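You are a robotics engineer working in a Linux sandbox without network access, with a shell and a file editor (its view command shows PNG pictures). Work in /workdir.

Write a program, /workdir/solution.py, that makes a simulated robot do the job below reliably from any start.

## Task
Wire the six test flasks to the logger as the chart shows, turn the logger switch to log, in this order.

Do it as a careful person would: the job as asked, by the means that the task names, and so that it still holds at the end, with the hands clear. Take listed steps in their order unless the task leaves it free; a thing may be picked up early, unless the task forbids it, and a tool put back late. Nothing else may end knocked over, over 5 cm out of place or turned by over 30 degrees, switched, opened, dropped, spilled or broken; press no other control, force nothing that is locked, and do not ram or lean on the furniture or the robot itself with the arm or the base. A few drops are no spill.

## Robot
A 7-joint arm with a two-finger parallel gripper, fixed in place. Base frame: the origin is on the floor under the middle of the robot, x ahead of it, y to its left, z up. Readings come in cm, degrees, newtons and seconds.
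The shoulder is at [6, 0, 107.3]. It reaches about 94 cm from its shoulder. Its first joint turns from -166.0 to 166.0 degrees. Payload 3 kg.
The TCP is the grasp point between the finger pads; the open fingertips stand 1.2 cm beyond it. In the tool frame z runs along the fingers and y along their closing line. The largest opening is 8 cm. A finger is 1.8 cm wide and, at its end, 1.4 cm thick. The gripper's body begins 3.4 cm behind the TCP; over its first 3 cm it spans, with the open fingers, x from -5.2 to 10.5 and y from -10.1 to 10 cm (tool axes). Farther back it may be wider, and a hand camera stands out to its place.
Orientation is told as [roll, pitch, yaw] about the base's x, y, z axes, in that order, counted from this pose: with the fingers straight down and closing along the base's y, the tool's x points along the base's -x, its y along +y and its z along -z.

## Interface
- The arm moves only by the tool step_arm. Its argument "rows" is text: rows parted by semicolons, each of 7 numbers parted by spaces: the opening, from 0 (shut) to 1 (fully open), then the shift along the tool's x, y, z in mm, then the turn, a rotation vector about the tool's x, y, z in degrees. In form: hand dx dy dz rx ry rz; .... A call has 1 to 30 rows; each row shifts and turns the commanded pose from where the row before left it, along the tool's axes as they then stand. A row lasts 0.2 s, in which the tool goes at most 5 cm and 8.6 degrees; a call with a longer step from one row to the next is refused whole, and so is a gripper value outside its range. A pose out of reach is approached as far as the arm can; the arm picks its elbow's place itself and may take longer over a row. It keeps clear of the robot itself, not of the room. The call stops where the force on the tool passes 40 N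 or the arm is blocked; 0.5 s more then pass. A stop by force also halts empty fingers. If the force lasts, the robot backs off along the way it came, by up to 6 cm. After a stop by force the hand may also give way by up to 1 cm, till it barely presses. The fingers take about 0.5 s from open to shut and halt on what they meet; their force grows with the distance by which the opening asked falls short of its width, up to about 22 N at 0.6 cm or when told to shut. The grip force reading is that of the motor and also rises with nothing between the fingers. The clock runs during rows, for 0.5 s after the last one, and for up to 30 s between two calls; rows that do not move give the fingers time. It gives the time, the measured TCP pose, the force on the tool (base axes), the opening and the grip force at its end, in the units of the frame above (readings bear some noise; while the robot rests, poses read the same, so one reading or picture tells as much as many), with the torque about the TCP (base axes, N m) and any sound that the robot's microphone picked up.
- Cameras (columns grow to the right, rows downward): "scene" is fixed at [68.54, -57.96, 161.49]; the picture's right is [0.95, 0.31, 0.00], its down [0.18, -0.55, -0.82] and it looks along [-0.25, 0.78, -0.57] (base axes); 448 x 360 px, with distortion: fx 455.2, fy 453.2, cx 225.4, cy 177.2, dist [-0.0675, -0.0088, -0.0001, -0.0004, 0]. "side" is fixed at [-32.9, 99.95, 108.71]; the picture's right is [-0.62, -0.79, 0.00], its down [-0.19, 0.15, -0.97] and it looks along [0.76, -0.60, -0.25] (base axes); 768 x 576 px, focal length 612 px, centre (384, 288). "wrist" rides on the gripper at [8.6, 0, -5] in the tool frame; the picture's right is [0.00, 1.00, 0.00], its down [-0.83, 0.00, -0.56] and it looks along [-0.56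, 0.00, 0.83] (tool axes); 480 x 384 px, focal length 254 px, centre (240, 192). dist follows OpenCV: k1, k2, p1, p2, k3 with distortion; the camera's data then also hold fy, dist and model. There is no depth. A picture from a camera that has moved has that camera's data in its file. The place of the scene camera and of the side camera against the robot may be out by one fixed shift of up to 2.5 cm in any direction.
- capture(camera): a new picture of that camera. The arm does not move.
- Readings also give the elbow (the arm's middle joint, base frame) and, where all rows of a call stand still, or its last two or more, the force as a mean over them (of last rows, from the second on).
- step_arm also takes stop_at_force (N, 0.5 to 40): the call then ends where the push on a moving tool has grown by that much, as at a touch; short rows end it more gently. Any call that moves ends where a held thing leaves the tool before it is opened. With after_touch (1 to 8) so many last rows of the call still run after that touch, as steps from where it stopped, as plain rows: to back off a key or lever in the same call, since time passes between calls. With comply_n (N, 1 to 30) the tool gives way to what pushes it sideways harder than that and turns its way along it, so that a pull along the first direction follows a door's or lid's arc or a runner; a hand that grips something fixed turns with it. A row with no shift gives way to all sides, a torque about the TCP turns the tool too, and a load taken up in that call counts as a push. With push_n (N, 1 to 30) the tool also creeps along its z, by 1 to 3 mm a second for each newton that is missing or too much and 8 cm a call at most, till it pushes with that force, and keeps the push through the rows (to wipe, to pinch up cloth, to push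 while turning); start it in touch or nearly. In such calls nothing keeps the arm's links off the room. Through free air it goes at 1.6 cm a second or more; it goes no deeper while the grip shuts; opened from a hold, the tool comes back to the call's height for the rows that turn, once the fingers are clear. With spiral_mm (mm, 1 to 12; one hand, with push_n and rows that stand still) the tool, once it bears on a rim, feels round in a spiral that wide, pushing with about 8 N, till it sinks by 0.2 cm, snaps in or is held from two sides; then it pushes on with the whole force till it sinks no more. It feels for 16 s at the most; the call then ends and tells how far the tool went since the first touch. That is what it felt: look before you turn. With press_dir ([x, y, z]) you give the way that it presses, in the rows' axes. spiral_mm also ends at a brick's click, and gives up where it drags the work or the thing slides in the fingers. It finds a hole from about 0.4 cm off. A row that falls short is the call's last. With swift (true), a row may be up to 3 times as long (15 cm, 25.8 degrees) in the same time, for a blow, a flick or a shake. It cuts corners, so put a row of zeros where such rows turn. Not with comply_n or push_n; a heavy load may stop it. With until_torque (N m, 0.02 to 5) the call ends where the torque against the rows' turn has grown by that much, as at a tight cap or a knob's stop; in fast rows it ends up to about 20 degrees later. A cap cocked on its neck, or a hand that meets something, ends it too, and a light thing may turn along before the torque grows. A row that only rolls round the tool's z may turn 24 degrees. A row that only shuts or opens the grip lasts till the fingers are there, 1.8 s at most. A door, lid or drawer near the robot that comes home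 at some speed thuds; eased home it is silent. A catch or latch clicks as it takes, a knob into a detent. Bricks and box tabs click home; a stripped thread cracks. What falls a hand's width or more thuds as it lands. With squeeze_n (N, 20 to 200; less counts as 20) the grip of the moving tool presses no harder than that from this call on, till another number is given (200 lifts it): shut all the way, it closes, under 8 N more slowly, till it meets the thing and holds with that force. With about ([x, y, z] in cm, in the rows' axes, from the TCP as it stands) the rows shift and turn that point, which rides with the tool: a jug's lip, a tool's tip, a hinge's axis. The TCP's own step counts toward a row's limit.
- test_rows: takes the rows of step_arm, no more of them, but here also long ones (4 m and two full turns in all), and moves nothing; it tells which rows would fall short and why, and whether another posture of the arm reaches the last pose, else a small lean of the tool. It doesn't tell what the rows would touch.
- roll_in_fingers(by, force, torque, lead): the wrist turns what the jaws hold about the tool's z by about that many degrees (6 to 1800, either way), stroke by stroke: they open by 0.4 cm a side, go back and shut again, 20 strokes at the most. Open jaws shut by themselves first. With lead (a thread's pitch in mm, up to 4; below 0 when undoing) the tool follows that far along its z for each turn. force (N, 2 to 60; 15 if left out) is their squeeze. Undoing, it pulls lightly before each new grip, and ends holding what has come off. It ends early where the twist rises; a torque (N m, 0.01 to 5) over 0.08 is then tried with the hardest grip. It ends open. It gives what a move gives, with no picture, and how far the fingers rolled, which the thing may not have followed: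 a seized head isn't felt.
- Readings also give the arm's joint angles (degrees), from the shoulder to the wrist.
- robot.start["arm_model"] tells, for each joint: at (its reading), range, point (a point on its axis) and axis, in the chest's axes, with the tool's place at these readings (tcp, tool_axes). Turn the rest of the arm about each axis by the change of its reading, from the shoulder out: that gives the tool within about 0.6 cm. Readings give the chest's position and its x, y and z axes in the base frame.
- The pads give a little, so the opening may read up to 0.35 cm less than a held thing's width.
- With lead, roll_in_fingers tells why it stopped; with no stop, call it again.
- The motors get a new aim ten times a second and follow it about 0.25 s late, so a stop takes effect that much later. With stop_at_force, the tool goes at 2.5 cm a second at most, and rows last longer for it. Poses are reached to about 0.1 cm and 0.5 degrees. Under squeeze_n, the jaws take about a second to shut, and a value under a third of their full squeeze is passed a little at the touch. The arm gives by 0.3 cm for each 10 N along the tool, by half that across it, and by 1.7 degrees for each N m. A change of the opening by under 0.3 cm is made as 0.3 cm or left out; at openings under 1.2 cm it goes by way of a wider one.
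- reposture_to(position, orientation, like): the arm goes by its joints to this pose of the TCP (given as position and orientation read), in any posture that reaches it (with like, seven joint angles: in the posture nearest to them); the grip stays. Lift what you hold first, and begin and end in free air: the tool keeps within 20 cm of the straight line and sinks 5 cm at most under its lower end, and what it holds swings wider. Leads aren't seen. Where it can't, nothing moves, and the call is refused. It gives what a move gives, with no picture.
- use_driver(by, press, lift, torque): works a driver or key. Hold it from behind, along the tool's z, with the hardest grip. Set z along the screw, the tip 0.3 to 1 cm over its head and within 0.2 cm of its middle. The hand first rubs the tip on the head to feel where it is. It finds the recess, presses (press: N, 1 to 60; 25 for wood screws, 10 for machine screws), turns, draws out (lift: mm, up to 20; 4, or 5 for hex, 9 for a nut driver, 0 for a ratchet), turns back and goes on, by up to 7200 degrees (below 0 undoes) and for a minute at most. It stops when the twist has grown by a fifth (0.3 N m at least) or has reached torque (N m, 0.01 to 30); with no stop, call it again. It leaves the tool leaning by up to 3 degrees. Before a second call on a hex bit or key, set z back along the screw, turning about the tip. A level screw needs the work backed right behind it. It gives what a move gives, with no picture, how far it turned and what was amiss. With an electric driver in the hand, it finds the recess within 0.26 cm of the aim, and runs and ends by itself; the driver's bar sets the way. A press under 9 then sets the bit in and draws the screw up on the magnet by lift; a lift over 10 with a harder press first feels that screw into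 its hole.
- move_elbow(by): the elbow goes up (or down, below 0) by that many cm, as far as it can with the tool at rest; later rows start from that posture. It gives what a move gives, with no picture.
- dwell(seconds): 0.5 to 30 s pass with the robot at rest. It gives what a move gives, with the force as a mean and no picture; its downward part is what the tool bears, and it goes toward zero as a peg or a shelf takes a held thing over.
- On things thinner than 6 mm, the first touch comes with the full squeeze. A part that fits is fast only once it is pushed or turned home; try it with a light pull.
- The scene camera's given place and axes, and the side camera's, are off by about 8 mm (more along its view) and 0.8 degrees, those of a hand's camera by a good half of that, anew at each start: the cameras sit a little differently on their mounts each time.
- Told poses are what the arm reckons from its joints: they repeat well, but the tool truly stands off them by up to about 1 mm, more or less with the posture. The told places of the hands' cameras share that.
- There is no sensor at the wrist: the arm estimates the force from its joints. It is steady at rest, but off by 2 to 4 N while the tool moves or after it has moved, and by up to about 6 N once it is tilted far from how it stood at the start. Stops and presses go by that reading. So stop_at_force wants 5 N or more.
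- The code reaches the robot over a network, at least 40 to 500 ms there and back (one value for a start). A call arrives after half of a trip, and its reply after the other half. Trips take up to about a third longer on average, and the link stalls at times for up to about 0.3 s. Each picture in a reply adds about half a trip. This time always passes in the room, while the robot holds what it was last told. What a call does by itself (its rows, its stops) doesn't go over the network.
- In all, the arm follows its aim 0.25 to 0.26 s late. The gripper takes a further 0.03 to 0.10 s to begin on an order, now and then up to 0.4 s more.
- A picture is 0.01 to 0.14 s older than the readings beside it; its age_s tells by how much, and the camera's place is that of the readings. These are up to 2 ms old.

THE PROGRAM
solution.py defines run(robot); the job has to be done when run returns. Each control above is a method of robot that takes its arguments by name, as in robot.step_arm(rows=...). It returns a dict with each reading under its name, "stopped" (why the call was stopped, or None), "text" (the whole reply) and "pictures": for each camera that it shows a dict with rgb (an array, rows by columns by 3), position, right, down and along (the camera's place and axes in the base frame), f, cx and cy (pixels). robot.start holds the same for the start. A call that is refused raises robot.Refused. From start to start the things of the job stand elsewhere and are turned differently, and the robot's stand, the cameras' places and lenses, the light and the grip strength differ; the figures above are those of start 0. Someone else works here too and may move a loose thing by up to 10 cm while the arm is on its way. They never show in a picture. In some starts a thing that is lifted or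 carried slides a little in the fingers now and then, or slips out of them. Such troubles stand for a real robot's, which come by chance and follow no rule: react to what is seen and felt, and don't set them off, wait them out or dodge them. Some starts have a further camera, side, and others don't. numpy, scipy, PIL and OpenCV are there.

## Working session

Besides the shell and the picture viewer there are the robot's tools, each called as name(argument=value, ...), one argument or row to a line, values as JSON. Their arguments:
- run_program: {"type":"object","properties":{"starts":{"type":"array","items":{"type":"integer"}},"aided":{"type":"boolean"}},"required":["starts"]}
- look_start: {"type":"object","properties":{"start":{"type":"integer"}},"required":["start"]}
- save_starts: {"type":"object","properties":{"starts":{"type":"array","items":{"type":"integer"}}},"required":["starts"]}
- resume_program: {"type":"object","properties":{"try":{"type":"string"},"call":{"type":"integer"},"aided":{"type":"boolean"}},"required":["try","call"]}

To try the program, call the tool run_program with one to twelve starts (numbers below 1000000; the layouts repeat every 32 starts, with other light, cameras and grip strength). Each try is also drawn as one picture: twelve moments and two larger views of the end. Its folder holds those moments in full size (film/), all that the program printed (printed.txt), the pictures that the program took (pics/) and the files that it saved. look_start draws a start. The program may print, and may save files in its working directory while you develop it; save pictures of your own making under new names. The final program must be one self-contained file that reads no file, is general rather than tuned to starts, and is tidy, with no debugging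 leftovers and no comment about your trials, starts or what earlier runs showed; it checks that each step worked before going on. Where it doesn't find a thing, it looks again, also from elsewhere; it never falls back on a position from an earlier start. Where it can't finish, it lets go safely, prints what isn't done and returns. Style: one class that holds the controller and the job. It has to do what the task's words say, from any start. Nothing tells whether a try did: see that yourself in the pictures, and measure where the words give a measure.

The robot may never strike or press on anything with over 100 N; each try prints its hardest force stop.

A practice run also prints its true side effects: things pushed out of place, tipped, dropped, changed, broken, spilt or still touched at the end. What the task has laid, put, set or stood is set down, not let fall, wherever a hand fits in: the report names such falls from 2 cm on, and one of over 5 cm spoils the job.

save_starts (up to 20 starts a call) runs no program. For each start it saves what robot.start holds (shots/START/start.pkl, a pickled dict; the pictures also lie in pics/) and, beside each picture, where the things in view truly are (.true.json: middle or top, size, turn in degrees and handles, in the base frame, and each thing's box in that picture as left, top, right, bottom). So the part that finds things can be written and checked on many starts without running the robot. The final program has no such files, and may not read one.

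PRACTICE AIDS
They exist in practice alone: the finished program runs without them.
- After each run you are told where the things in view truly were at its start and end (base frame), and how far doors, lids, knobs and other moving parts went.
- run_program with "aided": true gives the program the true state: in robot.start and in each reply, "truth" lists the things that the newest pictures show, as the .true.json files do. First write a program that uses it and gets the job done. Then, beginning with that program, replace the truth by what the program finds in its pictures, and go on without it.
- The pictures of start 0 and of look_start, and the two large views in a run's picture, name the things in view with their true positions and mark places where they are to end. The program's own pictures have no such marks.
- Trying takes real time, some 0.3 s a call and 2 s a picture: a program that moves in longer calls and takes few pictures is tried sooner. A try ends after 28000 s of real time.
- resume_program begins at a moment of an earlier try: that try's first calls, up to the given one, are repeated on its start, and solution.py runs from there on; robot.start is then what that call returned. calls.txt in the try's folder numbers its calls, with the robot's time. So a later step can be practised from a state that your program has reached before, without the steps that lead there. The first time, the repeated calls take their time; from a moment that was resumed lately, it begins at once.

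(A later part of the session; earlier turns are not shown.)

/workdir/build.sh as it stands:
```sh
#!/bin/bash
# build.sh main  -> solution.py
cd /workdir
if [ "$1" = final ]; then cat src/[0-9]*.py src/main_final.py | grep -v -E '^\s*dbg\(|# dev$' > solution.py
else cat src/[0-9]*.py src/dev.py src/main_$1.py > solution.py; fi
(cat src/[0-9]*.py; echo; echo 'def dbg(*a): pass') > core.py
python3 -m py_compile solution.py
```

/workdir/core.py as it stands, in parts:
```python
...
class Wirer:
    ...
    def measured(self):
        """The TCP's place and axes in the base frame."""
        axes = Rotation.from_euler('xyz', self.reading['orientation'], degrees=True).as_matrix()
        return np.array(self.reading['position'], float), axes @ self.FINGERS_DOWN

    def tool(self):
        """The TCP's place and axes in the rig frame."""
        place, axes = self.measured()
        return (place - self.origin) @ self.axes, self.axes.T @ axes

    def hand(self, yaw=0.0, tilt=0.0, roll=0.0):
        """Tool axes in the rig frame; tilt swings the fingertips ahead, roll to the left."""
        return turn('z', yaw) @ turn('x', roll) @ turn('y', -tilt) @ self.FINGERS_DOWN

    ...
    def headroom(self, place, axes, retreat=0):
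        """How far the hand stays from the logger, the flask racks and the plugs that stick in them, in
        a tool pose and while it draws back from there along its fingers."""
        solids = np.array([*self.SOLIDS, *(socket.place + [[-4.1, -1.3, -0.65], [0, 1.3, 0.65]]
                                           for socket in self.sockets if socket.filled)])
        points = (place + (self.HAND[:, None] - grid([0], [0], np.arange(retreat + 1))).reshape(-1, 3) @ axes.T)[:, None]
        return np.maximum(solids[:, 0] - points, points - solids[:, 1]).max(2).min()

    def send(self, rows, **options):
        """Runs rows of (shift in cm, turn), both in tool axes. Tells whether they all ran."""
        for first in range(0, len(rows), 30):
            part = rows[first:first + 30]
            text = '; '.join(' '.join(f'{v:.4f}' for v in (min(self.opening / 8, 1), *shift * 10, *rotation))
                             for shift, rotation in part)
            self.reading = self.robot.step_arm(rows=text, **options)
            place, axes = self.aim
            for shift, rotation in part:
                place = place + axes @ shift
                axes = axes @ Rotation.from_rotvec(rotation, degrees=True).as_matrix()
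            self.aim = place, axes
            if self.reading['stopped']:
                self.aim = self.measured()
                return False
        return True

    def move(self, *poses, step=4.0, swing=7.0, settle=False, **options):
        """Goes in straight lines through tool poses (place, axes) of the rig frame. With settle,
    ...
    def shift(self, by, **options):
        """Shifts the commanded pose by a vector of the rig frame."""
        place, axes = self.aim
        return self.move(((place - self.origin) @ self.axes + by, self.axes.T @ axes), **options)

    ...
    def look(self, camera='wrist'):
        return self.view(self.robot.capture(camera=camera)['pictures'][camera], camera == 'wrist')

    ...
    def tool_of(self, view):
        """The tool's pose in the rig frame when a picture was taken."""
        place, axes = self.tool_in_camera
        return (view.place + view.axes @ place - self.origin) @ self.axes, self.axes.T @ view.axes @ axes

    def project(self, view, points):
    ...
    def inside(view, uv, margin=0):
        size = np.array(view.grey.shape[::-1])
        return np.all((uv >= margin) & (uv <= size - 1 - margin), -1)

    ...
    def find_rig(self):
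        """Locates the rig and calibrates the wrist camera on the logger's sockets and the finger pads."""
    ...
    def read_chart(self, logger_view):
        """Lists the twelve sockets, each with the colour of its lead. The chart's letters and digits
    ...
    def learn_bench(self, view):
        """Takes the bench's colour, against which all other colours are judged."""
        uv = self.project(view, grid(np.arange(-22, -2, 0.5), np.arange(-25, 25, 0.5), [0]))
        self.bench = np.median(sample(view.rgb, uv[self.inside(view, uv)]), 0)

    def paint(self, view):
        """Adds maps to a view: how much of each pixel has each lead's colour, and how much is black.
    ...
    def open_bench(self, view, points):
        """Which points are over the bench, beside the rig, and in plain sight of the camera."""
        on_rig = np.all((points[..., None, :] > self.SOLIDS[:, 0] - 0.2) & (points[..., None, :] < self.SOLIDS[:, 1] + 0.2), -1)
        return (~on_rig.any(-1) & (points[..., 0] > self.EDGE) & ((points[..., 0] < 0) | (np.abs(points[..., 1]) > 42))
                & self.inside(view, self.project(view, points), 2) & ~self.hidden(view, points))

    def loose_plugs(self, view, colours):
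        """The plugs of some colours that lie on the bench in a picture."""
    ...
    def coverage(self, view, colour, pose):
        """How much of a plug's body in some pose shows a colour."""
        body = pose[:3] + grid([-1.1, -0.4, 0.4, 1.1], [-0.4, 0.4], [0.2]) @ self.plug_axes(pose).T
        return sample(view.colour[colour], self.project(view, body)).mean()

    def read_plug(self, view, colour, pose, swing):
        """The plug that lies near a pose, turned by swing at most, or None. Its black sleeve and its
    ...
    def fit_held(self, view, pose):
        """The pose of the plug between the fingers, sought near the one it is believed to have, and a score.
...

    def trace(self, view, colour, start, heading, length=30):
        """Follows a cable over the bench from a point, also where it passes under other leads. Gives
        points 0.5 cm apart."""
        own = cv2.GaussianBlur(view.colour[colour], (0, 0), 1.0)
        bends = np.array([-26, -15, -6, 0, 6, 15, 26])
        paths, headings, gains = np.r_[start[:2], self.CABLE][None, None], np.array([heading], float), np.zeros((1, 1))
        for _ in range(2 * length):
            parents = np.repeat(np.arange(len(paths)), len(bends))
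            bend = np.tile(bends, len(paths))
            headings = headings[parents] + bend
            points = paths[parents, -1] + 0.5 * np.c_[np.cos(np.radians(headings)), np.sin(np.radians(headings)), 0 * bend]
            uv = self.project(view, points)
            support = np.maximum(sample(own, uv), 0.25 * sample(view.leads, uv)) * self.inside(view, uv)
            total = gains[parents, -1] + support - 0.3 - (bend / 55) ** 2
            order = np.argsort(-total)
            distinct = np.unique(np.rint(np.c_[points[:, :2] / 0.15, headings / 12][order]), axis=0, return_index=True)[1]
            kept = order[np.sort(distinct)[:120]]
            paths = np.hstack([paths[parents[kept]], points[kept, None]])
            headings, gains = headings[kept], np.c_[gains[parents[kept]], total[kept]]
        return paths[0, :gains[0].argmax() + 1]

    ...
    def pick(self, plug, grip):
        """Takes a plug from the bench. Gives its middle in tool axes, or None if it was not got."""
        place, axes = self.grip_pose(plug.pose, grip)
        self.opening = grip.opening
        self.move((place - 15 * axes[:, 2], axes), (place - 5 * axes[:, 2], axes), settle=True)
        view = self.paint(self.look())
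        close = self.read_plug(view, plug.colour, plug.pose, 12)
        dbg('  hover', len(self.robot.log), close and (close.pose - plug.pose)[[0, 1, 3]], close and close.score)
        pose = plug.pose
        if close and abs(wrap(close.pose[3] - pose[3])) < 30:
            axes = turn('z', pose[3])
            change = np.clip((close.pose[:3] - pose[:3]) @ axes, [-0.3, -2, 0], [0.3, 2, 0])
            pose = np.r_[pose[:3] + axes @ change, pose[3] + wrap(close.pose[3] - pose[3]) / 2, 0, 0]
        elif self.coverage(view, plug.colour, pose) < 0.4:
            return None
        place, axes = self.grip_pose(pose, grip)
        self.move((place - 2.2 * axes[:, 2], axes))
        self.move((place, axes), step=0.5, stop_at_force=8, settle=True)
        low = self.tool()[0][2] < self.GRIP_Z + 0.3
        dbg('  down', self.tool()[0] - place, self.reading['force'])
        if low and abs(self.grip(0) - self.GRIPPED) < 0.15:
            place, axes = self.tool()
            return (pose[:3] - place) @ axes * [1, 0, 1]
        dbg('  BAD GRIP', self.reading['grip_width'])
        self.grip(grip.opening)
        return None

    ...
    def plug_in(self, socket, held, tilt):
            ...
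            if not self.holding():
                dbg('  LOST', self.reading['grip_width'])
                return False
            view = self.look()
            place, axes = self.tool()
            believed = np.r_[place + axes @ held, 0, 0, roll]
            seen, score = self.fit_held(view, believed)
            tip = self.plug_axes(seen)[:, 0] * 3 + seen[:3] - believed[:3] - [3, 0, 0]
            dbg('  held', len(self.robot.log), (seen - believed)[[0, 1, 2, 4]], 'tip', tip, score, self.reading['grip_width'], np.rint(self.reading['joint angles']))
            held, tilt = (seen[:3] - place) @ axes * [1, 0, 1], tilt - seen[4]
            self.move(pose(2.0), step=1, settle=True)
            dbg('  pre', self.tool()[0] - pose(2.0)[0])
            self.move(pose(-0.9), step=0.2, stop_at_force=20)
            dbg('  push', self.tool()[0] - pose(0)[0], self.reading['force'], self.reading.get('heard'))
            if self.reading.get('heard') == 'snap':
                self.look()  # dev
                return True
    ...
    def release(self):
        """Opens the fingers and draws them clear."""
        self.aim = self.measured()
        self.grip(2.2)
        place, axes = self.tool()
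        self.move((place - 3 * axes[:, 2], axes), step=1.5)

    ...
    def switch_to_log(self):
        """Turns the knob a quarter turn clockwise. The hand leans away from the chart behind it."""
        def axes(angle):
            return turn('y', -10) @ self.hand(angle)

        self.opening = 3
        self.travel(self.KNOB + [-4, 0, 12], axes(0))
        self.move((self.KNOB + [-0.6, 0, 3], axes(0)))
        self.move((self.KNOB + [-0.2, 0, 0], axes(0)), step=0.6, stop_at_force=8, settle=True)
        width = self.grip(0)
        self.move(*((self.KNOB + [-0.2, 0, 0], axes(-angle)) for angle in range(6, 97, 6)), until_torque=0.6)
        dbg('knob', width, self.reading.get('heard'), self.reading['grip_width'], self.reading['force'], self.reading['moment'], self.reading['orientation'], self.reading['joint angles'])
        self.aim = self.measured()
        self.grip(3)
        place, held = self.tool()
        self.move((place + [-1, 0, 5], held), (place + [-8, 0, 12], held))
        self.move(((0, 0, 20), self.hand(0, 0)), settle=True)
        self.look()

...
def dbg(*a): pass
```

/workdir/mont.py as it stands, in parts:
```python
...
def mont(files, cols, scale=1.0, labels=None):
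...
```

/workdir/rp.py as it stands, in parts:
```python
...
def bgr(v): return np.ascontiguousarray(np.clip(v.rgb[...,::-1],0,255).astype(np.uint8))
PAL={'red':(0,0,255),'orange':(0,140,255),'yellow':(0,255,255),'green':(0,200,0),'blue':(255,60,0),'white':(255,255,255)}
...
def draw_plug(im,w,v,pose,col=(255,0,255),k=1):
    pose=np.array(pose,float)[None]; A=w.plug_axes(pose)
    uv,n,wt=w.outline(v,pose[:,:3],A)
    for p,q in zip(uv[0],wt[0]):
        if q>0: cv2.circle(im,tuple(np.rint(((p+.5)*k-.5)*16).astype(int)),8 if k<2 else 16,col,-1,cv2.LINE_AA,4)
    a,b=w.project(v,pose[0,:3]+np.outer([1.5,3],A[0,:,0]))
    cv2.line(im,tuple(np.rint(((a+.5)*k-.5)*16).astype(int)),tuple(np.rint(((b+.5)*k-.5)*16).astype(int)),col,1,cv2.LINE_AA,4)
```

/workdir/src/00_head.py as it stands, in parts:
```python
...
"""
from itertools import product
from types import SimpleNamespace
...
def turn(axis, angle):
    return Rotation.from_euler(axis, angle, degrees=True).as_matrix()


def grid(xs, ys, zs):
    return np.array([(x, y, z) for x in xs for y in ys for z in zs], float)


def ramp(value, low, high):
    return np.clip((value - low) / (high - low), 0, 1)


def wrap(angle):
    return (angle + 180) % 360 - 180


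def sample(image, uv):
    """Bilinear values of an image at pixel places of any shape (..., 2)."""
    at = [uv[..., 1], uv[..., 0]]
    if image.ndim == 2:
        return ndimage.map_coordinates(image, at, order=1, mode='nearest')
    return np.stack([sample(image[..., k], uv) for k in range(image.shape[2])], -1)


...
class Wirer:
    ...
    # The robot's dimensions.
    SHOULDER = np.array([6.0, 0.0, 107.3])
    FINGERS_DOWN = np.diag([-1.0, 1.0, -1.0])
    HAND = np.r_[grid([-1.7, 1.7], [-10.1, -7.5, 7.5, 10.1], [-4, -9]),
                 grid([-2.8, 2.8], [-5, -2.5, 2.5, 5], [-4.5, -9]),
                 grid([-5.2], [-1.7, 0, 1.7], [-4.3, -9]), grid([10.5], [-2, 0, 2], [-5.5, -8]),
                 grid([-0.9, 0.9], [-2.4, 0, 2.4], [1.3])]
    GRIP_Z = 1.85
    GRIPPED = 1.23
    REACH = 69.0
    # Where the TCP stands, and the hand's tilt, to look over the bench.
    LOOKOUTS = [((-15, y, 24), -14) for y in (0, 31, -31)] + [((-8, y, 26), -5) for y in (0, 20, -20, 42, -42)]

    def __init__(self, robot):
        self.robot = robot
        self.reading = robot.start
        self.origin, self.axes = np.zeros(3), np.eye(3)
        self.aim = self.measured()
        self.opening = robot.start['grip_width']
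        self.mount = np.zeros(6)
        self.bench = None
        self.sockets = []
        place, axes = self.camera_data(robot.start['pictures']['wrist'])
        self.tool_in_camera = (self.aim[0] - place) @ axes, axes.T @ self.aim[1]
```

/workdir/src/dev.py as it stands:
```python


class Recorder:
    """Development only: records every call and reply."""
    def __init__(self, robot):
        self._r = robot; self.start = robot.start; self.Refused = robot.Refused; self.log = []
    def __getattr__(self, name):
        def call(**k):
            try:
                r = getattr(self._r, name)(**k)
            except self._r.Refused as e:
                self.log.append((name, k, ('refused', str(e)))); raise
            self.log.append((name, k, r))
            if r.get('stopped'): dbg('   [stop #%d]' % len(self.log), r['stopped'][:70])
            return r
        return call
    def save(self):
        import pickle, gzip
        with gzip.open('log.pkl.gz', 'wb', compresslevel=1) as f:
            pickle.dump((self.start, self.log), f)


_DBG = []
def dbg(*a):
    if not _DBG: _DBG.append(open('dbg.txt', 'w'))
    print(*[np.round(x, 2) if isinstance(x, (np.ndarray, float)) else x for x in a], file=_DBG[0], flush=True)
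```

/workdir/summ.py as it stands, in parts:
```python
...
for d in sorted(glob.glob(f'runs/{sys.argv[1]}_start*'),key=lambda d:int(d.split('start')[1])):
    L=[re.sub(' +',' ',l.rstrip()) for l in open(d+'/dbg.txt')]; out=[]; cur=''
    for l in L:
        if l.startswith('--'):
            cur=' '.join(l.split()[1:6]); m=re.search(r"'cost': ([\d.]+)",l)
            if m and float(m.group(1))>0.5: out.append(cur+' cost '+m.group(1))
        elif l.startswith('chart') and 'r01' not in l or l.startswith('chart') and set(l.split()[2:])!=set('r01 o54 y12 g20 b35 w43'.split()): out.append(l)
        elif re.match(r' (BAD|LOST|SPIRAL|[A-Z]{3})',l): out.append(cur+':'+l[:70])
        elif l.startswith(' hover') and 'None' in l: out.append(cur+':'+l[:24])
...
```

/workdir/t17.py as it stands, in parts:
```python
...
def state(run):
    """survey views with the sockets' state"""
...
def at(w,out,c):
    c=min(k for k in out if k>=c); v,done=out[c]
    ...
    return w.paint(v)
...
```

View /workdir/v/a.png

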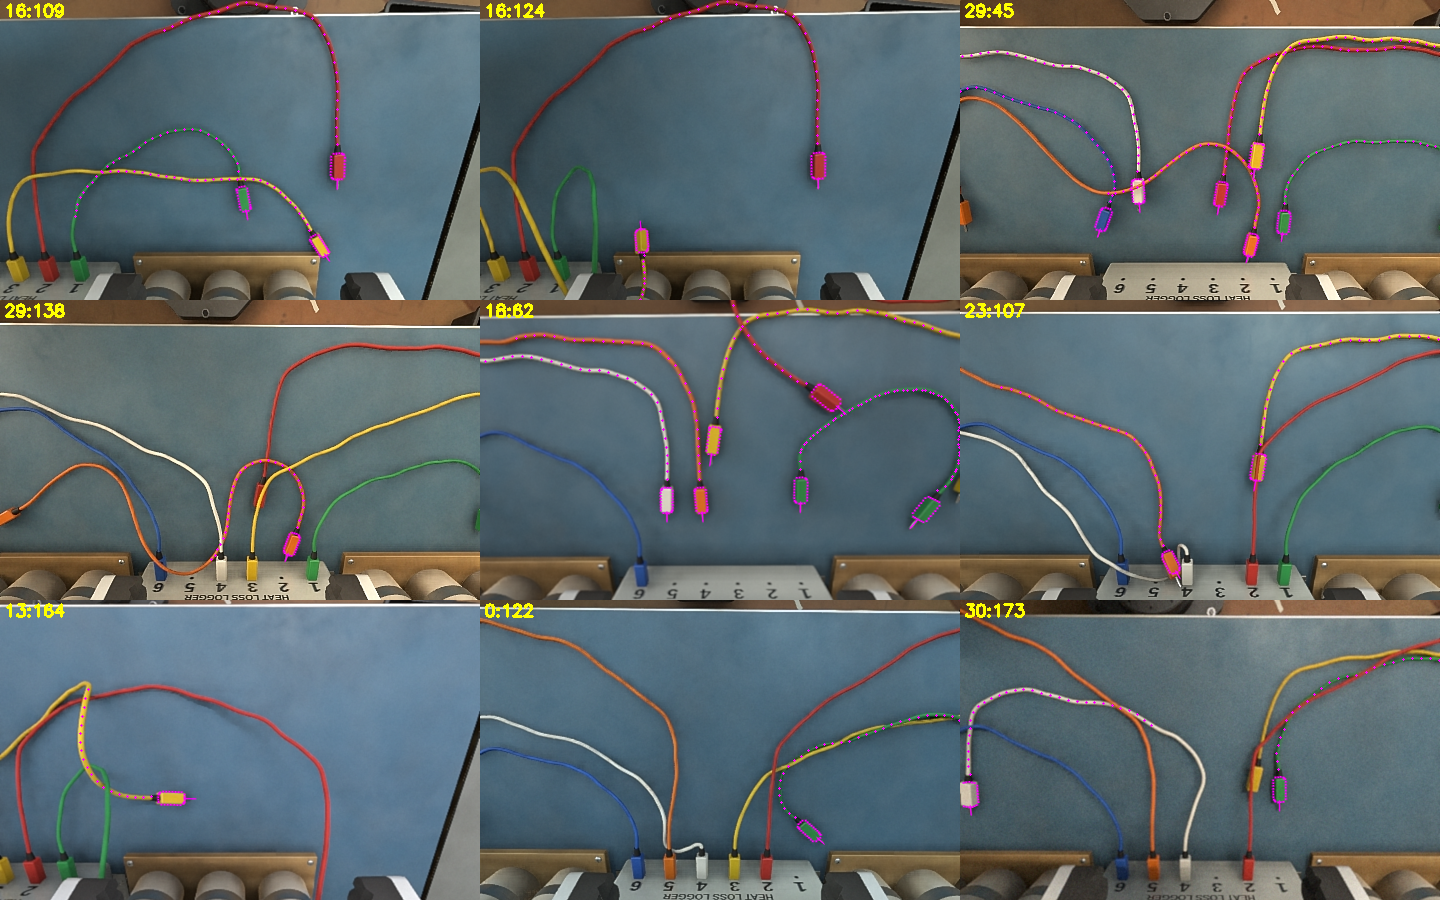

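```bash
cd /workdir
cat > src/50_plan.py <<'EOF'

    # ---------------------------------------------------------------- planning

    def survey(self, place, tilt):
        """Looks down on the bench from a place. Gives the picture, with the loose plugs and their cables."""
        self.opening = 8
        self.travel(place, self.hand(0, tilt))
        view = self.look()
        if self.bench is None:
            self.learn_bench(view)
        wanted = [colour for colour in self.COLOURS if any(s.colour == colour and not s.filled for s in self.sockets)]
        view.plugs = self.loose_plugs(self.paint(view), wanted)
        for plug in view.plugs:
            plug.cable = self.trace(view, plug.colour, self.along(plug.pose, -2.6), [plug.pose[3] + 180])
        dbg('survey', len(self.robot.log), ' '.join('%s(%.1f,%.1f,%.0f)%.2f' % (p.colour[:2], *p.pose[[0, 1, 3]], p.score) for p in view.plugs))
        return view

    @staticmethod
    def along(pose, ahead, aside=0):
        """A point ahead of a lying plug's middle, or of a point of a cable."""
        return pose[:3] + turn('z', pose[3]) @ [ahead, aside, 0]

    def foreign(self, view, colour, points):
        """How much of other leads than one a picture shows at some points."""
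        return sample(view.leads - view.colour[colour], self.project(view, points))

    def grip_pose(self, pose, grip):
        """The tool pose that takes a lying plug in a given way."""
        return np.r_[self.along(pose, grip.ahead, grip.aside)[:2], self.GRIP_Z], self.hand(pose[3], grip.tilt)

    def awkwardness(self, place, axes):
        """A cost for a tool pose on the bench that is close to the rig or far from the shoulder."""
        return self.UNSAFE * max(ramp(self.headroom(place, axes, 16), 0.8, 0.15) ** 2,
                                 ramp(self.stretch(place, axes), self.REACH, self.REACH + 2.5) ** 2)

    def roll_for(self, socket, tilt):
        """The least roll of the hand that brings a socket well within reach, and the stretch left."""
        for roll in np.array([0, 8, 15]) * np.sign(socket.place[1]):
            stretch = self.stretch(socket.place + [-1.2, 0, 1.2], self.hand(0, tilt, roll))
            if stretch < self.REACH - 1:
                break
        return roll, stretch

    def crowding(self, view, plug, centre, axes, opening):
        """A cost for other plugs that lie where the open fingers are to come down."""
        cost = 0
        for other in view.plugs:
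            if other is not plug:
                body = other.pose[:3] + grid(np.linspace(-2.2, 1.5, 10), [-0.65, 0, 0.65], [0]) @ turn('z', other.pose[3]).T
                x, y, _ = np.abs((body - centre) @ axes).T
                cost += 1.5 * ramp(np.maximum(x - 0.9, y - opening / 2 - 1.4).min(), 0.3, -0.4)
        return cost

    def clutter(self, view, plug, grip):
        """How much of other leads lies over a plug, between it and the fingers, or under the fingers."""
        axes, inner = turn('z', plug.pose[3]), grip.opening / 2
        centre = self.along(plug.pose, grip.ahead + 0.25, grip.aside) * [1, 1, 0]
        zones = ((2, np.linspace(0.75, inner + 0.2, 4), [0.6, 1.6, 3]), (1, np.linspace(inner, inner + 1.4, 7), [0.6, 1.6]))
        cost = sum(weight * self.foreign(view, plug.colour, centre + grid(
            np.linspace(-1.1, 1.1, 9), np.r_[asides, -asides], heights) @ axes.T).mean() for weight, asides, heights in zones)
        top = plug.pose[:3] + grid(np.linspace(-2.5, 2.5, 21), [-0.4, 0, 0.4], [0.7]) @ axes.T
        return cost + 6 * self.foreign(view, plug.colour, top).mean() + self.crowding(view, plug, centre, axes, grip.opening)

    def best_grip(self, view, plug, socket=None):
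        """The way to take a plug that best keeps clear of everything else and reaches its socket."""
        grips = []
        for tilt, ahead in product((12, 20, 24), (-0.5, -0.1, -0.9, -1.2)):
            cost = self.awkwardness(*self.grip_pose(plug.pose, SimpleNamespace(tilt=tilt, ahead=ahead, aside=0)))
            cost += 0.008 * (tilt - 12) + 0.15 * abs(ahead + 0.5) + self.UNSAFE * (abs(plug.pose[3] - 15) > 80)
            if socket:
                cost += 0.3 * ramp(self.roll_for(socket, tilt)[1], self.REACH - 2, self.REACH + 1)
            for opening, aside in ((2.4, 0), (2.0, 0), (2.2, -0.2), (2.2, 0.2)):
                grip = SimpleNamespace(tilt=tilt, ahead=ahead, aside=aside, opening=opening)
                grip.cost = cost + 0.2 * (2.4 - opening + abs(aside)) + self.clutter(view, plug, grip)
                grips.append(grip)
        grip = min(grips, key=lambda grip: grip.cost)
        if any(colour == plug.colour and np.linalg.norm(place - plug.pose[:3]) < 1 for colour, place in self.missed):
            grip.cost += 1.5
        return grip

    def pinned(self, view, plug):
        """A cost for other leads that cross over a plug's cable and would be lifted with it."""
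        behind = 0.5 * np.arange(len(plug.cable))
        over = ramp(self.foreign(view, plug.colour, plug.cable), 0.3, 0.6)
        return (over * np.interp(behind, [3, 7, 20, 30], [0.8, 0.35, 0.15, 0])).max()

    @staticmethod
    def trail(plug, tail, drop):
        """Where a plug's cable is likely to lie once its tail is at some place, so high above the bench:
        straight back at first, then straight to the first point of it that is not pulled along."""
        bend = tail[:2] - [3 + min(drop, 4) / 2, 0]
        needed = 6 + 0.55 * drop + np.linalg.norm(plug.cable[:, :2] - bend, axis=1)
        enough = np.r_[0.5 * np.arange(len(needed) - 1) >= needed[:-1], True]
        return np.r_[np.linspace(tail[:2] + [3, 0], bend, 16), np.linspace(bend, plug.cable[enough.argmax(), :2], 60)]

    @staticmethod
    def burial(trail, places):
        """How surely a cable on some trail comes to lie on plugs at some places."""
        return ramp(cKDTree(trail).query(places[..., :2])[0], 3.2, 1.4)

    def walled_in(self, plug, socket):
        """Whether a plug in a socket would keep the hand from a loose plug."""
        def room():
            return max(self.headroom(*self.grip_pose(plug.pose, SimpleNamespace(tilt=tilt, ahead=-1.0, aside=0)), 16)
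                       for tilt in (12, 24))

        before, socket.filled = room(), True
        after, socket.filled = room(), False
        return after < min(0.6, before - 0.1)

    def assess(self, view, socket):
        """What it would take to fill a socket now, and which other plug would suffer most. None if no
        plug of its colour is in the picture."""
        own = [plug for plug in view.plugs if plug.colour == socket.colour]
        if not own:
            return None
        plug = min(own, key=lambda plug: np.linalg.norm(plug.pose[:2] - socket.place[:2]))
        option = SimpleNamespace(socket=socket, plug=plug, grip=self.best_grip(view, plug, socket), harm=0, victim=None,
                                 trail=self.trail(plug, socket.place - [4.1, 0, 0], socket.place[2]))
        option.trouble = option.grip.cost + self.pinned(view, plug)
        others = [other for other in view.plugs if other.colour != plug.colour]
        harms = [self.burial(option.trail, other.pose) + self.walled_in(other, socket) for other in others]
        if others:
            option.harm, option.victim = sum(harms), others[np.argmax(harms)]
        option.rank = (option.trouble + option.harm + 0.1 * socket.tries - 0.01 * plug.pose[0] + 0.005 * abs(socket.place[1])
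                       + 0.1 * max(abs(plug.pose[1] - socket.place[1]) - 24, 0))
        dbg('    %s grip %.2f pinned %.2f harm %.2f %s rank %.2f' % (plug.colour, option.grip.cost, option.trouble - option.grip.cost, option.harm, option.victim and option.victim.colour, option.rank), '#v')
        return option

    def best_pinch(self, view, plug):
        """Where best to take a plug's cable: near the plug, clear of other leads and beyond those
        that cross it. None if there is no such place."""
        cable, pinches = plug.cable, []
        crossed = ramp(self.foreign(view, plug.colour, cable), 0.3, 0.6)
        for k in np.flatnonzero(self.open_bench(view, cable - [1.5, 0, 0]) & self.open_bench(view, cable)):
            if not 3 <= k < len(cable) - 2:
                continue
            ahead = cable[k - 2] - cable[k + 2]
            heading = np.degrees(np.arctan2(ahead[1], ahead[0]))
            yaw = (heading + 45) % 180 - 45
            axes = turn('z', yaw)
            fingers = cable[k] + grid(np.linspace(-1.2, 1.2, 9), np.linspace(-2.2, 2.2, 15), [0]) @ axes.T
            own = sample(view.colour[plug.colour], self.project(view, cable[k - 2:k + 3])).mean()
            cost = (0.02 * k + 8 * self.foreign(view, plug.colour, fingers).mean() + 2 * (1 - own)
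                    + 0.5 * crossed[k:k + 12].max() + self.crowding(view, plug, cable[k], axes, self.PINCH_OPENING)
                    + sum(colour == plug.colour and np.linalg.norm(place - cable[k]) < 2 for colour, place in self.missed))
            for tilt in (0, 15):
                place = np.r_[cable[k, :2], self.PINCH_Z]
                pinches.append(SimpleNamespace(
                    pose=np.r_[cable[k], yaw], tilt=tilt, behind=2.6 + 0.5 * k, flipped=abs(wrap(heading - yaw)) > 90,
                    cost=cost + 0.005 * tilt + self.awkwardness(place, self.hand(yaw, tilt))))
        return min((pinch for pinch in pinches if pinch.cost < self.UNSAFE), key=lambda pinch: pinch.cost, default=None)

    def parking_place(self, view, plug, trails, behind):
        """A free place for a plug that is held so far behind its middle, clear of the other leads and
        of the trails that they are going to take."""
        xs, ys = np.arange(self.EDGE, 0, 0.25), np.arange(-50, 50, 0.25)
        cells = grid(xs, ys, [self.CABLE]).reshape(len(xs), len(ys), 3)
        taken = (self.foreign(view, plug.colour, cells) > 0.4) | ~self.inside(view, self.project(view, cells))
        obstacles = cKDTree(np.r_[cells[taken][:, :2], plug.cable[30:, :2]])
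        places = grid(np.arange(-21, -9.5), np.round(plug.pose[1]) + np.arange(-14, 15), [self.PLUG[2]])
        room = obstacles.query(places[:, None, :2] + [[-2.5, 0], [-1, 0], [0.5, 0], [2.5, 0]])[0].min(1)
        shifts = np.linalg.norm(places - plug.pose[:3], axis=1)
        costs = (2 * ramp(room, 3.2, 0.5) + 0.03 * shifts + ramp(shifts, 5, 2) + ramp(np.abs(places[:, 1]), 40, 43)
                 + 0.3 * np.maximum(self.EDGE + 2 + behind - places[:, 0], 0))
        for trail in trails:
            costs += 1.5 * ramp(cKDTree(trail).query(places[:, :2])[0], 5, 1.5)
        for socket in self.sockets:
            if socket.filled and socket.colour == plug.colour:
                spans = np.linalg.norm(np.r_[plug.pose[None, :3], places] - socket.place, axis=1)
                costs += 0.3 * np.maximum(spans[1:] - max(spans[0] + 2, 24), 0)
        others = np.array([other.pose for other in view.plugs if other is not plug]).reshape(-1, 6)
        best = np.argsort(costs)[:40]
        extras = [self.burial(self.trail(plug, places[k] - [2.6, 0, 0], 0), others).sum()
                  + self.awkwardness(places[k] + [0, 0, 1.2], self.hand(0, 20)) for k in best]
        return places[best[np.argmin(costs[best] + extras)]]

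    def loose_end(self, view, socket):
        """A stand-in for a plug that does not show: the end of its cable as far as that can be followed."""
        cells = grid(np.arange(self.EDGE, 0, 0.3), np.arange(-54, 54, 0.3), [self.CABLE])
        own = cv2.GaussianBlur(view.colour[socket.colour], (0, 0), 2)
        found = sample(own, self.project(view, cells)) * self.open_bench(view, cells)
        cable = cells[[found.argmax()]]
        for _ in range(2):
            cable = self.trace(view, socket.colour, cable[-1], np.arange(0, 360, 15), 70)
        fixed = [s.place for s in self.sockets if s.filled and s.colour == socket.colour]
        gaps = np.linalg.norm(cable[[0, -1]] - (fixed[0] if fixed else socket.place), axis=1)
        if (gaps[0] < gaps[1]) == bool(fixed):
            cable = cable[::-1]
        return SimpleNamespace(colour=socket.colour, pose=np.r_[cable[0], 0, 0, 0], cable=cable)
EOF
cat > src/60_job.py <<'EOF'

    # ---------------------------------------------------------------- handling plugs

    def travel(self, place, axes):
        """Goes to a pose above the rig by way of free air."""
        here, held = self.tool()
        way = [(here - held[:, 2] * (20 - here[2]) / -held[2, 2], held)] if here[2] < 19 else []
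        self.move(*way, (place, axes), settle=True)

    def hover(self, place, axes, opening):
        """Goes to just above a pose on the bench and gives the picture from there, or None if stopped."""
        self.opening = opening
        if self.move((place - 15 * axes[:, 2], axes)) and self.move((place - 5 * axes[:, 2], axes), step=2, settle=True):
            return self.paint(self.look())
        return None

    def seize(self, place, axes, width):
        """Lowers the open fingers to a pose and shuts them. Tells whether they hold a thing of some width."""
        opening = self.opening
        self.move((place - 3.5 * axes[:, 2], axes), step=2)
        self.move((place, axes), step=0.5, stop_at_force=8, settle=True)
        dbg('  down', self.tool()[0] - place, self.reading['force'])
        if self.tool()[0][2] < place[2] + 0.35 and abs(self.grip(0) - width) < 0.2:
            return True
        dbg('  BAD GRIP', self.reading['grip_width'], self.tool()[0][2] - place[2])
        self.grip(opening)
        return False

    def pick(self, plug, grip):
        """Takes a plug from the bench. Gives its middle in tool axes, or None if it was not got."""
        pose, view = plug.pose, self.hover(*self.grip_pose(plug.pose, grip), grip.opening)
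        close = view and self.read_plug(view, plug.colour, pose, 12)
        dbg('  hover', len(self.robot.log), close and (close.pose - plug.pose)[[0, 1, 3]], close and close.score)
        if close and abs(wrap(close.pose[3] - pose[3])) < 30:
            ahead, aside, _ = (close.pose[:3] - pose[:3]) @ turn('z', pose[3])
            pose = np.r_[self.along(pose, np.clip(ahead, -0.3, 0.3), aside), pose[3] + wrap(close.pose[3] - pose[3]) / 2, 0, 0]
        if view and self.coverage(view, plug.colour, pose) > 0.4 and self.seize(*self.grip_pose(pose, grip), self.GRIPPED):
            place, axes = self.tool()
            return (pose[:3] - place) @ axes * [1, 0, 1]
        self.missed.append((plug.colour, plug.pose[:3]))
        return None

    def pick_cable(self, colour, pinch):
        """Takes a cable from the bench. Tells whether it was got."""
        axes = self.hand(pinch.pose[3], pinch.tilt)
        view = self.hover(np.r_[pinch.pose[:2], self.PINCH_Z], axes, self.PINCH_OPENING)
        if view:
            asides = np.arange(-2, 2.01, 0.1)
            points = np.array([[self.along(pinch.pose, ahead, aside) for ahead in (-0.5, 0, 0.5)] for aside in asides])
            found = ndimage.gaussian_filter1d(sample(view.colour[colour], self.project(view, points)).mean(1), 1.5)
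            best = np.argmax(found - 0.1 * np.abs(asides))
            dbg('  pinch', len(self.robot.log), asides[best], found[best])
            if found[best] > 0.3 and self.seize(np.r_[points[best, 1, :2], self.PINCH_Z], axes, self.PINCHED):
                return True
        self.missed.append((colour, pinch.pose[:3]))
        return False

    def release(self):
        """Opens the fingers and draws them clear."""
        self.aim = self.measured()
        self.grip(min(self.reading['grip_width'] + 1, 8))
        place, axes = self.tool()
        self.move((place - 3 * axes[:, 2], axes), step=1.5)

    def put_down(self, spot, tilt):
        """Lays the held plug on the bench at a spot, pointing at the rig."""
        here, held = self.tool()
        axes = self.hand(0, tilt)
        self.move((np.r_[min(here[0] - 1, -8), here[1], max(here[2], 5)], held), (np.r_[spot[:2] + [1, 0], 5], axes), step=2)
        self.move((np.r_[spot[:2], self.GRIP_Z + 0.1], axes), step=0.5, stop_at_force=8)
        self.release()

    def relocate(self, view, plug, trails, by_cable=False):
        """Moves a plug to a free place, by its body or else by its cable. Tells whether it was tried."""
        if self.moves[plug.colour] >= 6:
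            return False
        grip, pinch = None if by_cable else self.best_grip(view, plug), self.best_pinch(view, plug)
        if grip and grip.cost + self.pinned(view, plug) < (0.3 + pinch.cost if pinch else self.UNSAFE):
            spot = self.parking_place(view, plug, trails, 0)
            dbg('  PARK', plug.colour, plug.pose[[0, 1, 3]], spot[:2], grip.cost, pinch and pinch.cost)
            if self.pick(plug, grip) is not None:
                self.put_down(spot + [grip.ahead, 0, 0], grip.tilt)
        elif pinch:
            spot = self.parking_place(view, plug, trails, pinch.behind)
            dbg('  TOW', plug.colour, plug.pose[[0, 1, 3]], spot[:2], pinch.pose[[0, 1, 3]], pinch.behind, pinch.cost, grip and grip.cost)
            if self.pick_cable(plug.colour, pinch):
                self.tow(plug, pinch, spot)
        else:
            return False
        self.moves[plug.colour] += 1
        return True

    def tow(self, plug, pinch, spot):
        """Draws a plug along behind its held cable: first out the way the cable runs, then to a spot."""
        here, held = self.tool()
        axes, height = self.hand(180 * pinch.flipped), self.PINCH_Z + 1.6
        out = here + 4 * (1 if pinch.flipped else -1) * turn('z', pinch.pose[3])[:, 0]
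        end = np.clip(spot[0] - pinch.behind, self.EDGE + 1.5, -16)
        self.move((np.r_[here[:2], height], held), (np.r_[np.clip(out[0], self.EDGE, here[0]), out[1], height], held),
                  (np.r_[min(end + 5, -15), spot[1], height], axes), (np.r_[end, spot[1], self.PINCH_Z + 0.4], axes),
                  step=1.2, swing=5)
        dbg('  towed', self.reading['grip_width'], self.reading['force'])
        self.look()  # dev
        self.release()

    def plug_in(self, socket, held, tilt):
        """Carries the held plug to a socket and pushes it home. Tells whether it was heard to snap in."""
        def pose(out, up=0):
            axes = self.hand(0, tilt, roll)
            return socket.place + [-self.PLUG[0] - out, 0, up] - axes @ held, axes

        roll = self.roll_for(socket, tilt)[0]
        here, axes = self.tool()
        lifted = here - 5 * axes[:, 2]
        over, level = pose(4, 3)
        self.move((lifted, axes), (np.r_[min(lifted[0], -10), (lifted[1] + over[1]) / 2, over[2]], level), (over, level), step=3)
        for _ in range(3):
            if not self.move(pose(3.2), step=1.5, settle=True) or abs(self.reading['grip_width'] - self.GRIPPED) > 0.25:
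                dbg('  LOST', self.reading['grip_width'])
                return False
            place, axes = self.tool()
            believed = np.r_[place + axes @ held, 0, 0, roll]
            seen, score = self.fit_held(self.look(), believed)
            dbg('  held', len(self.robot.log), (seen - believed)[[0, 1, 2, 4]], score, self.reading['grip_width'], np.rint(self.reading['joint angles']))
            held, tilt = (seen[:3] - place) @ axes * [1, 0, 1], tilt - seen[4]
            if not -3 < tilt < 30 or self.headroom(*pose(0)) < -0.2:
                dbg('  ASKEW', tilt, self.headroom(*pose(0)))
                return False
            self.heard.clear()
            self.move(pose(2.0), step=1, settle=True)
            self.move(pose(-0.9), step=0.2, stop_at_force=20)
            dbg('  push', self.tool()[0] - pose(0)[0], self.reading['force'], self.reading.get('heard'))
            if 'snap' not in self.heard and self.reading['grip_width'] > 1:
                self.send([(np.zeros(3), np.zeros(3))] * 5, push_n=20, spiral_mm=4, press_dir=level[0].tolist())
                dbg('  SPIRAL', self.tool()[0] - pose(0)[0], self.reading['force'], self.reading.get('heard'))
                self.aim = self.measured()
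            if 'snap' in self.heard:
                return True
            self.shift([-2, 0, 0], step=0.5)
        return False

    # ---------------------------------------------------------------- the job

    def fill(self, option):
        """Tries to put a plug into its socket; if that fails, the plug is laid down again."""
        socket, plug, grip = option.socket, option.plug, option.grip
        dbg('--', plug.colour, socket.name, 'try', socket.tries, {k: round(float(v), 2) for k, v in vars(grip).items()}, 'harm %.2f' % option.harm)
        held = self.pick(plug, grip)
        if held is None:
            return
        socket.filled = self.plug_in(socket, held, grip.tilt)
        if socket.filled or self.reading['grip_width'] < 0.15:
            self.release()
        else:
            self.put_down(np.r_[min(plug.pose[0], -11), plug.pose[1]], grip.tilt)

    def advance(self, sockets):
        """Does one step towards filling some sockets: plugs one in, or moves a plug that is hard to get
        at or in the way. Looks from one place after another till a plug shows."""
        side = np.mean([socket.place[1] for socket in sockets])
        views = []
        for place, tilt in sorted(self.LOOKOUTS, key=lambda lookout: (lookout[1], abs(lookout[0][1] - side))):
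            view = self.survey(place, tilt)
            views.append(view)
            options = sorted(filter(None, (self.assess(view, socket) for socket in sockets)), key=lambda option: option.rank)
            for option in options:
                if option.trouble + option.harm > 0.6:
                    plug = option.victim if option.harm > option.trouble else option.plug
                    if self.relocate(view, plug, [other.trail for other in options if other.plug is not plug]):
                        return
                if option.grip.cost < self.UNSAFE:
                    option.socket.tries += 1
                    return self.fill(option)
        socket = min(sockets, key=lambda socket: socket.tries)
        socket.tries += 1
        ends = sorted(((view, self.loose_end(view, socket)) for view in views[:3]), key=lambda end: -len(end[1].cable))
        dbg('  UNSEEN', socket.colour, [len(end.cable) for _, end in ends])
        any(self.relocate(view, end, [], by_cable=True) for view, end in ends)

    def inspect(self, group):
        side = np.mean([socket.place[1] for socket in group])
        self.opening = 8
        self.travel((-9, side, 24), self.hand(0, 5))
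        self.move(((-5, side, group[0].place[2] + 10), self.hand(0, 0)), settle=True)
        view = self.paint(self.look())
        dbg('inspect', len(self.robot.log), [round(float(self.coverage(view, s.colour, np.r_[s.place - [1.5, 0, 0], 0, 0, 0])), 2) for s in group])

    def switch_to_log(self):
        """Turns the knob a quarter turn clockwise. The hand leans away from the chart behind it."""
        def axes(angle):
            return turn('y', -10) @ self.hand(angle)

        self.opening = 3
        self.travel(self.KNOB + [-4, 0, 12], axes(0))
        self.move((self.KNOB + [-0.6, 0, 3], axes(0)))
        self.move((self.KNOB + [-0.2, 0, 0], axes(0)), step=0.6, stop_at_force=8, settle=True)
        width = self.grip(0)
        self.move(*((self.KNOB + [-0.2, 0, 0], axes(-angle)) for angle in range(6, 97, 6)), until_torque=0.6)
        dbg('knob', width, self.reading.get('heard'), self.reading['grip_width'], self.reading['force'], self.reading['moment'], self.reading['orientation'], self.reading['joint angles'])
        self.aim = self.measured()
        self.grip(3)
        place, held = self.tool()
        self.move((place + [-1, 0, 5], held), (place + [-8, 0, 12], held))
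        self.move(((0, 0, 20), self.hand(0, 0)), settle=True)
        self.look()

    def work(self):
        self.sockets = self.read_chart(self.find_rig()[1][0])
        groups = [[socket for socket in self.sockets if np.sign(round(socket.place[1] / 30)) == side] for side in (0, 1, -1)]
        for group in groups:
            while sockets := [socket for socket in group if not socket.filled and socket.tries < 5]:
                self.advance(sockets)
        for group in groups:
            self.inspect(group)
        dbg('RESULT', [socket.name for socket in self.sockets if not socket.filled], 'tries', sum(socket.tries for socket in self.sockets), 'moves', sum(self.moves.values()))
        self.switch_to_log()
EOF
python3 - <<'EOF'
p='/workdir/src/47_cables.py'; s=open(p).read()
s=s.replace("def trace(self, view, colour, start, heading, length=30):","def trace(self, view, colour, start, headings, length=45):")
s=s.replace('''        paths, headings, gains = np.r_[start[:2], self.CABLE][None, None], np.array([heading], float), np.zeros((1, 1))
''','''        headings = np.array(headings, float)
        paths, gains = np.tile(np.r_[start[:2], self.CABLE], (len(headings), 1, 1)), np.zeros((len(headings), 1))
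''')
open(p,'w').write(s)
p='/workdir/src/00_head.py'; s=open(p).read()
s=s.replace("    GRIPPED = 1.23\n","    GRIPPED = 1.23\n    PINCH_Z = 1.4\n    PINCH_OPENING = 1.6\n    PINCHED = 0.35\n    UNSAFE = 3.0\n")
s=s.replace("        self.sockets = []\n","        self.sockets = []\n        self.heard = set()\n        self.missed = []\n        self.moves = dict.fromkeys(self.COLOURS, 0)\n")
open(p,'w').write(s)
p='/workdir/src/10_motion.py'; s=open(p).read()
s=s.replace("            place, axes = self.aim\n            for shift","            self.heard.update(sound for sound in ('snap', 'click') if sound in str(self.reading.get('heard')))\n            place, axes = self.aim\n            for shift")
open(p,'w').write(s)
EOF
./build.sh job; cat > t18.py <<'EOF'
from t17 import *
import core
core.dbg=lambda *a: print(*[np.round(x,2) if isinstance(x,(np.ndarray,float)) else x for x in a if not (isinstance(x,str) and x=='#v')])
ims=[];labs=[]
def line(im,w,v,P,col):
    P=np.c_[P[:,:2],np.full(len(P),.3)]
    cv2.polylines(im,[np.rint(w.project(v,P)).astype(np.int32)],False,col,1,cv2.LINE_AA)
for a in sys.argv[1:]:
    run,calls=a.split(':'); w,out=state(run)
    for c in calls.split(','):
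        v=at(w,out,int(c)); im=bgr(v); w.travel=lambda *a:None; w.look=lambda:v; w.robot=SimpleNamespace(log=[]); t=time.time()
        w.survey(0,0); side=round(w.tool_of(v)[0][1]/30)
        socks=[s for s in w.sockets if not s.filled and round(s.place[1]/30)==side]
        opts=sorted(filter(None,(w.assess(v,s) for s in socks)),key=lambda o:o.rank)
        for o in opts: line(im,w,v,o.trail,PAL[o.plug.colour])
        if opts and opts[0].trouble+opts[0].harm>.6:
            o=opts[0]; p=o.victim if o.harm>o.trouble else o.plug
            pin=w.best_pinch(v,p); spot=w.parking_place(v,p,[x.trail for x in opts if x.plug is not p],pin.behind if pin else 0)
            print('  move',p.colour,spot,pin and (pin.pose.round(1),round(pin.cost,2)))
            draw_plug(im,w,v,np.r_[spot,0,0,0])
            if pin: cv2.circle(im,tuple(np.rint(w.project(v,pin.pose[:3])).astype(int)),6,(255,0,255),1)
        print('  t',round(time.time()-t,1))
        ims.append(im[:300]); labs.append(run.split('start')[1]+':%d'%v.call)
cv2.imwrite('v/a.png',mont(ims,3,1,labs))
EOF
python3 t18.py 011_start16:108 011_start29:1,135 011_start6:64 011_start23:75 011_start0:120 2>&1 | cut -c1-100
```

```text
survey 0 re(-14.1,42.6,5)0.79 ye(-2.9,41.5,33)0.69 gr(-9.9,31.1,10)0.83
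    red grip 0.17 pinned 0.00 harm 0.59 green rank 1.08
    yellow grip 3.54 pinned 0.00 harm 0.26 green rank 3.98
    green grip 0.12 pinned 0.80 harm 0.00 red rank 1.12
  move green [-21.    25.     0.65] (array([-14.9,  30.1,   0.2,  26.1]), np.float64(0.33))
  t 2.5
survey 0 re(-11.0,3.1,-7)0.81 or(-3.4,7.5,-10)0.77 ye(-16.0,7.4,-4)0.70 gr(-6.9,11.8,-0)0.81 bl(-7.4
    red grip 0.09 pinned 0.74 harm 1.92 orange rank 2.90
    yellow grip 0.51 pinned 0.00 harm 1.00 red rank 1.68
    green grip 0.02 pinned 0.00 harm 1.40 orange rank 1.55
    blue grip 0.00 pinned 0.80 harm 0.00 red rank 0.93
    white grip 0.76 pinned 0.00 harm 0.00 red rank 0.88
    orange grip 0.45 pinned 0.00 harm 0.32 white rank 0.83
  move orange [-21.    -4.     0.65] (array([-7.4,  8.1,  0.2, -6.7]), np.float64(0.33))
  t 2.7
survey 0 or(-3.4,7.8,-15)0.78
    orange grip 3.28 pinned 0.32 harm 0.00 None rank 3.67
  move orange [-20.     0.     0.65] (array([-7.8,  8.9,  0.2, -8.7]), np.float64(0.31))
  t 2.0
survey 0 re(-12.8,4.0,-4)0.81 ye(-12.8,7.3,-5)0.74 bl(-15.0,-23.6,3)0.82 bl(-18.5,-1.1,8)0.74
    red grip 0.21 pinned 0.00 harm 0.94 yellow rank 1.31
    yellow grip 0.10 pinned 0.00 harm 0.71 red rank 0.95
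    blue grip 0.21 pinned 0.00 harm 0.00 red rank 0.41
  t 1.2
survey 0 or(-12.3,-3.8,1)0.59 ye(-14.0,6.5,-4)0.61
    yellow grip 3.39 pinned 0.00 harm 0.00 orange rank 3.54
    orange grip 1.56 pinned 0.00 harm 0.00 yellow rank 1.72
  move orange [-16.     0.     0.65] (array([-16.4,  -3.8,   0.2,  -0.9]), np.float64(0.27))
  t 2.3
survey 0 gr(-5.0,12.1,49)0.80
    green grip 3.04 pinned 0.33 harm 0.00 None rank 3.47
  move green [-10.    14.     0.65] (array([-8. ,  8.7,  0.2, 36.1]), np.float64(0.89))
  t 1.9
```

View /workdir/v/a.png

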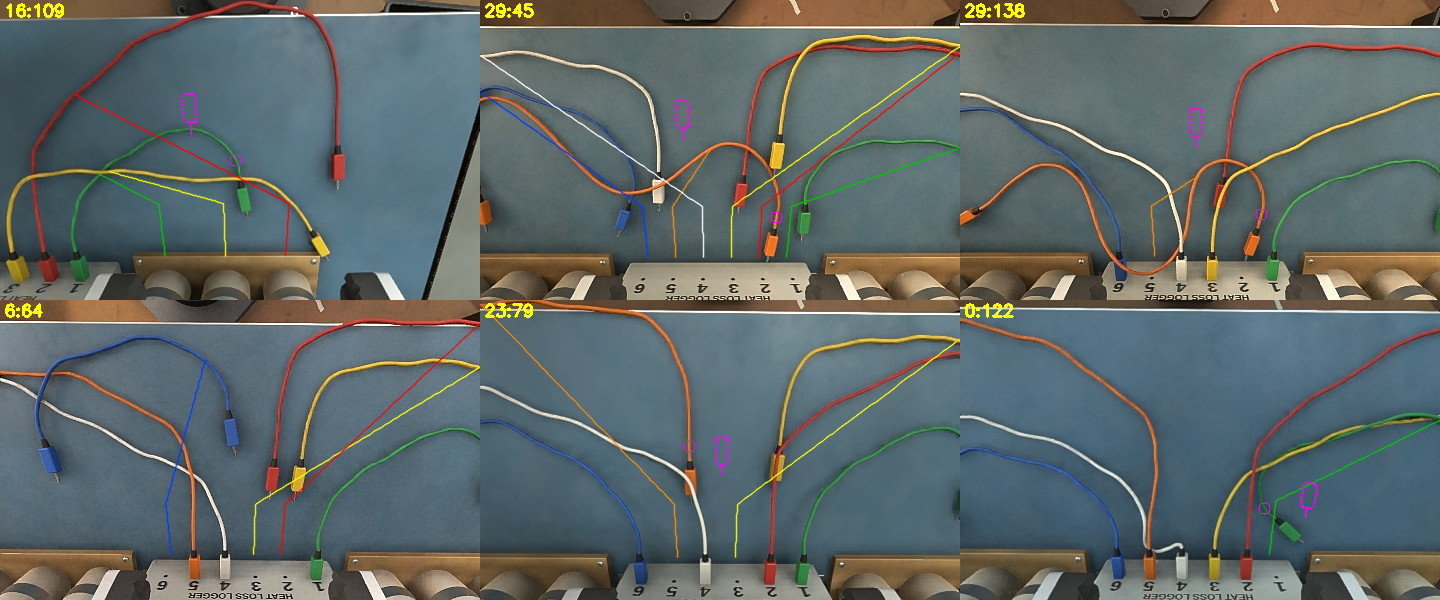

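```bash
cd /workdir && python3 - <<'EOF'
p='src/50_plan.py'; s=open(p).read()
s=s.replace("bend = tail[:2] - [3 + min(drop, 4) / 2, 0]\n        needed = 6 + 0.55 * drop +","back = 2 + min(drop, 4)\n        bend = tail[:2] - [back, 0]\n        needed = back + 0.5 * drop +")
old=s[s.index("        option.rank = "):s.index("        dbg('    %s grip")]
new='''        option.delay = (0.1 * socket.tries - 0.01 * plug.pose[0] + 0.005 * abs(socket.place[1])
                        + 0.1 * max(abs(plug.pose[1] - socket.place[1]) - 24, 0))
'''
s=s.replace(old,new).replace("rank %.2f'","delay %.2f'").replace("option.rank), '#v')","option.delay), '#v')")
open(p,'w').write(s)
p='src/60_job.py'; s=open(p).read()
old=s[s.index("            options = sorted(filter"):s.index("        socket = min(sockets, key=lambda socket: socket.tries)")]
new='''            options, steps = list(filter(None, (self.assess(view, socket) for socket in sockets))), []
            for option in options:
                if option.grip.cost < self.UNSAFE:
                    steps.append((option.delay + option.trouble + option.harm, partial(self.fill, option)))
                plug, effort = (option.victim, option.trouble) if option.harm > option.trouble else (option.plug, 0)
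                effort += 0.65 + 0.6 * self.pinned(view, plug) + 0.2 * self.moves[plug.colour]
                trails = [other.trail for other in options if other.plug is not plug]
                steps.append((option.delay + effort, partial(self.relocate, view, plug, trails)))
            if any(step() for _, step in sorted(steps, key=lambda step: step[0])):
                return
'''
s=s.replace(old,new)
s=s.replace('''        held = self.pick(plug, grip)
        if held is None:
            return
        socket.filled = self.plug_in(socket, held, grip.tilt)
        if socket.filled or self.reading['grip_width'] < 0.15:
            self.release()
        else:
            self.put_down(np.r_[min(plug.pose[0], -11), plug.pose[1]], grip.tilt)
''','''        socket.tries += 1
        held = self.pick(plug, grip)
        if held is not None:
            socket.filled = self.plug_in(socket, held, grip.tilt)
            if socket.filled or self.reading['grip_width'] < 0.15:
                self.release()
            else:
                self.put_down(np.r_[min(plug.pose[0], -11), plug.pose[1]], grip.tilt)
        return True
''')
open(p,'w').write(s)
p='src/00_head.py'; s=open(p).read()
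s=s.replace("from itertools","from functools import partial\nfrom itertools")
open(p,'w').write(s)
p='summ.py'; s=open(p).read()
s=s.replace("""elif re.match(r' (BAD|LOST|SPIRAL|[A-Z]{3})',l): out.append(cur+':'+l[:70])""","""elif re.match(r' (PARK|TOW|UNSEEN)',l): cur=' '.join(l.split()[:2]); out.append('@%s'%last+l[:100])
        elif l.startswith('survey'): last=l.split()[1]
        elif re.match(r' (BAD|LOST|SPIRAL|[A-Z]{3})',l): out.append(cur+':'+l[:70])""")
s=s.replace("cur=' '.join(l.split()[1:6]);","cur='@%s '%last+' '.join(l.split()[1:6]).replace('channel ','').replace('flask ','').replace('try ','t');")
s=s.replace("L=[re.sub(' +',' ',l.rstrip())","L=[re.sub(' +',' ',l.rstrip()).replace('stopped in row ','').replace('the force on the tool passed its limit','F')")
open(p,'w').write(s)
EOF
./build.sh job
```

```text
(no output)
```

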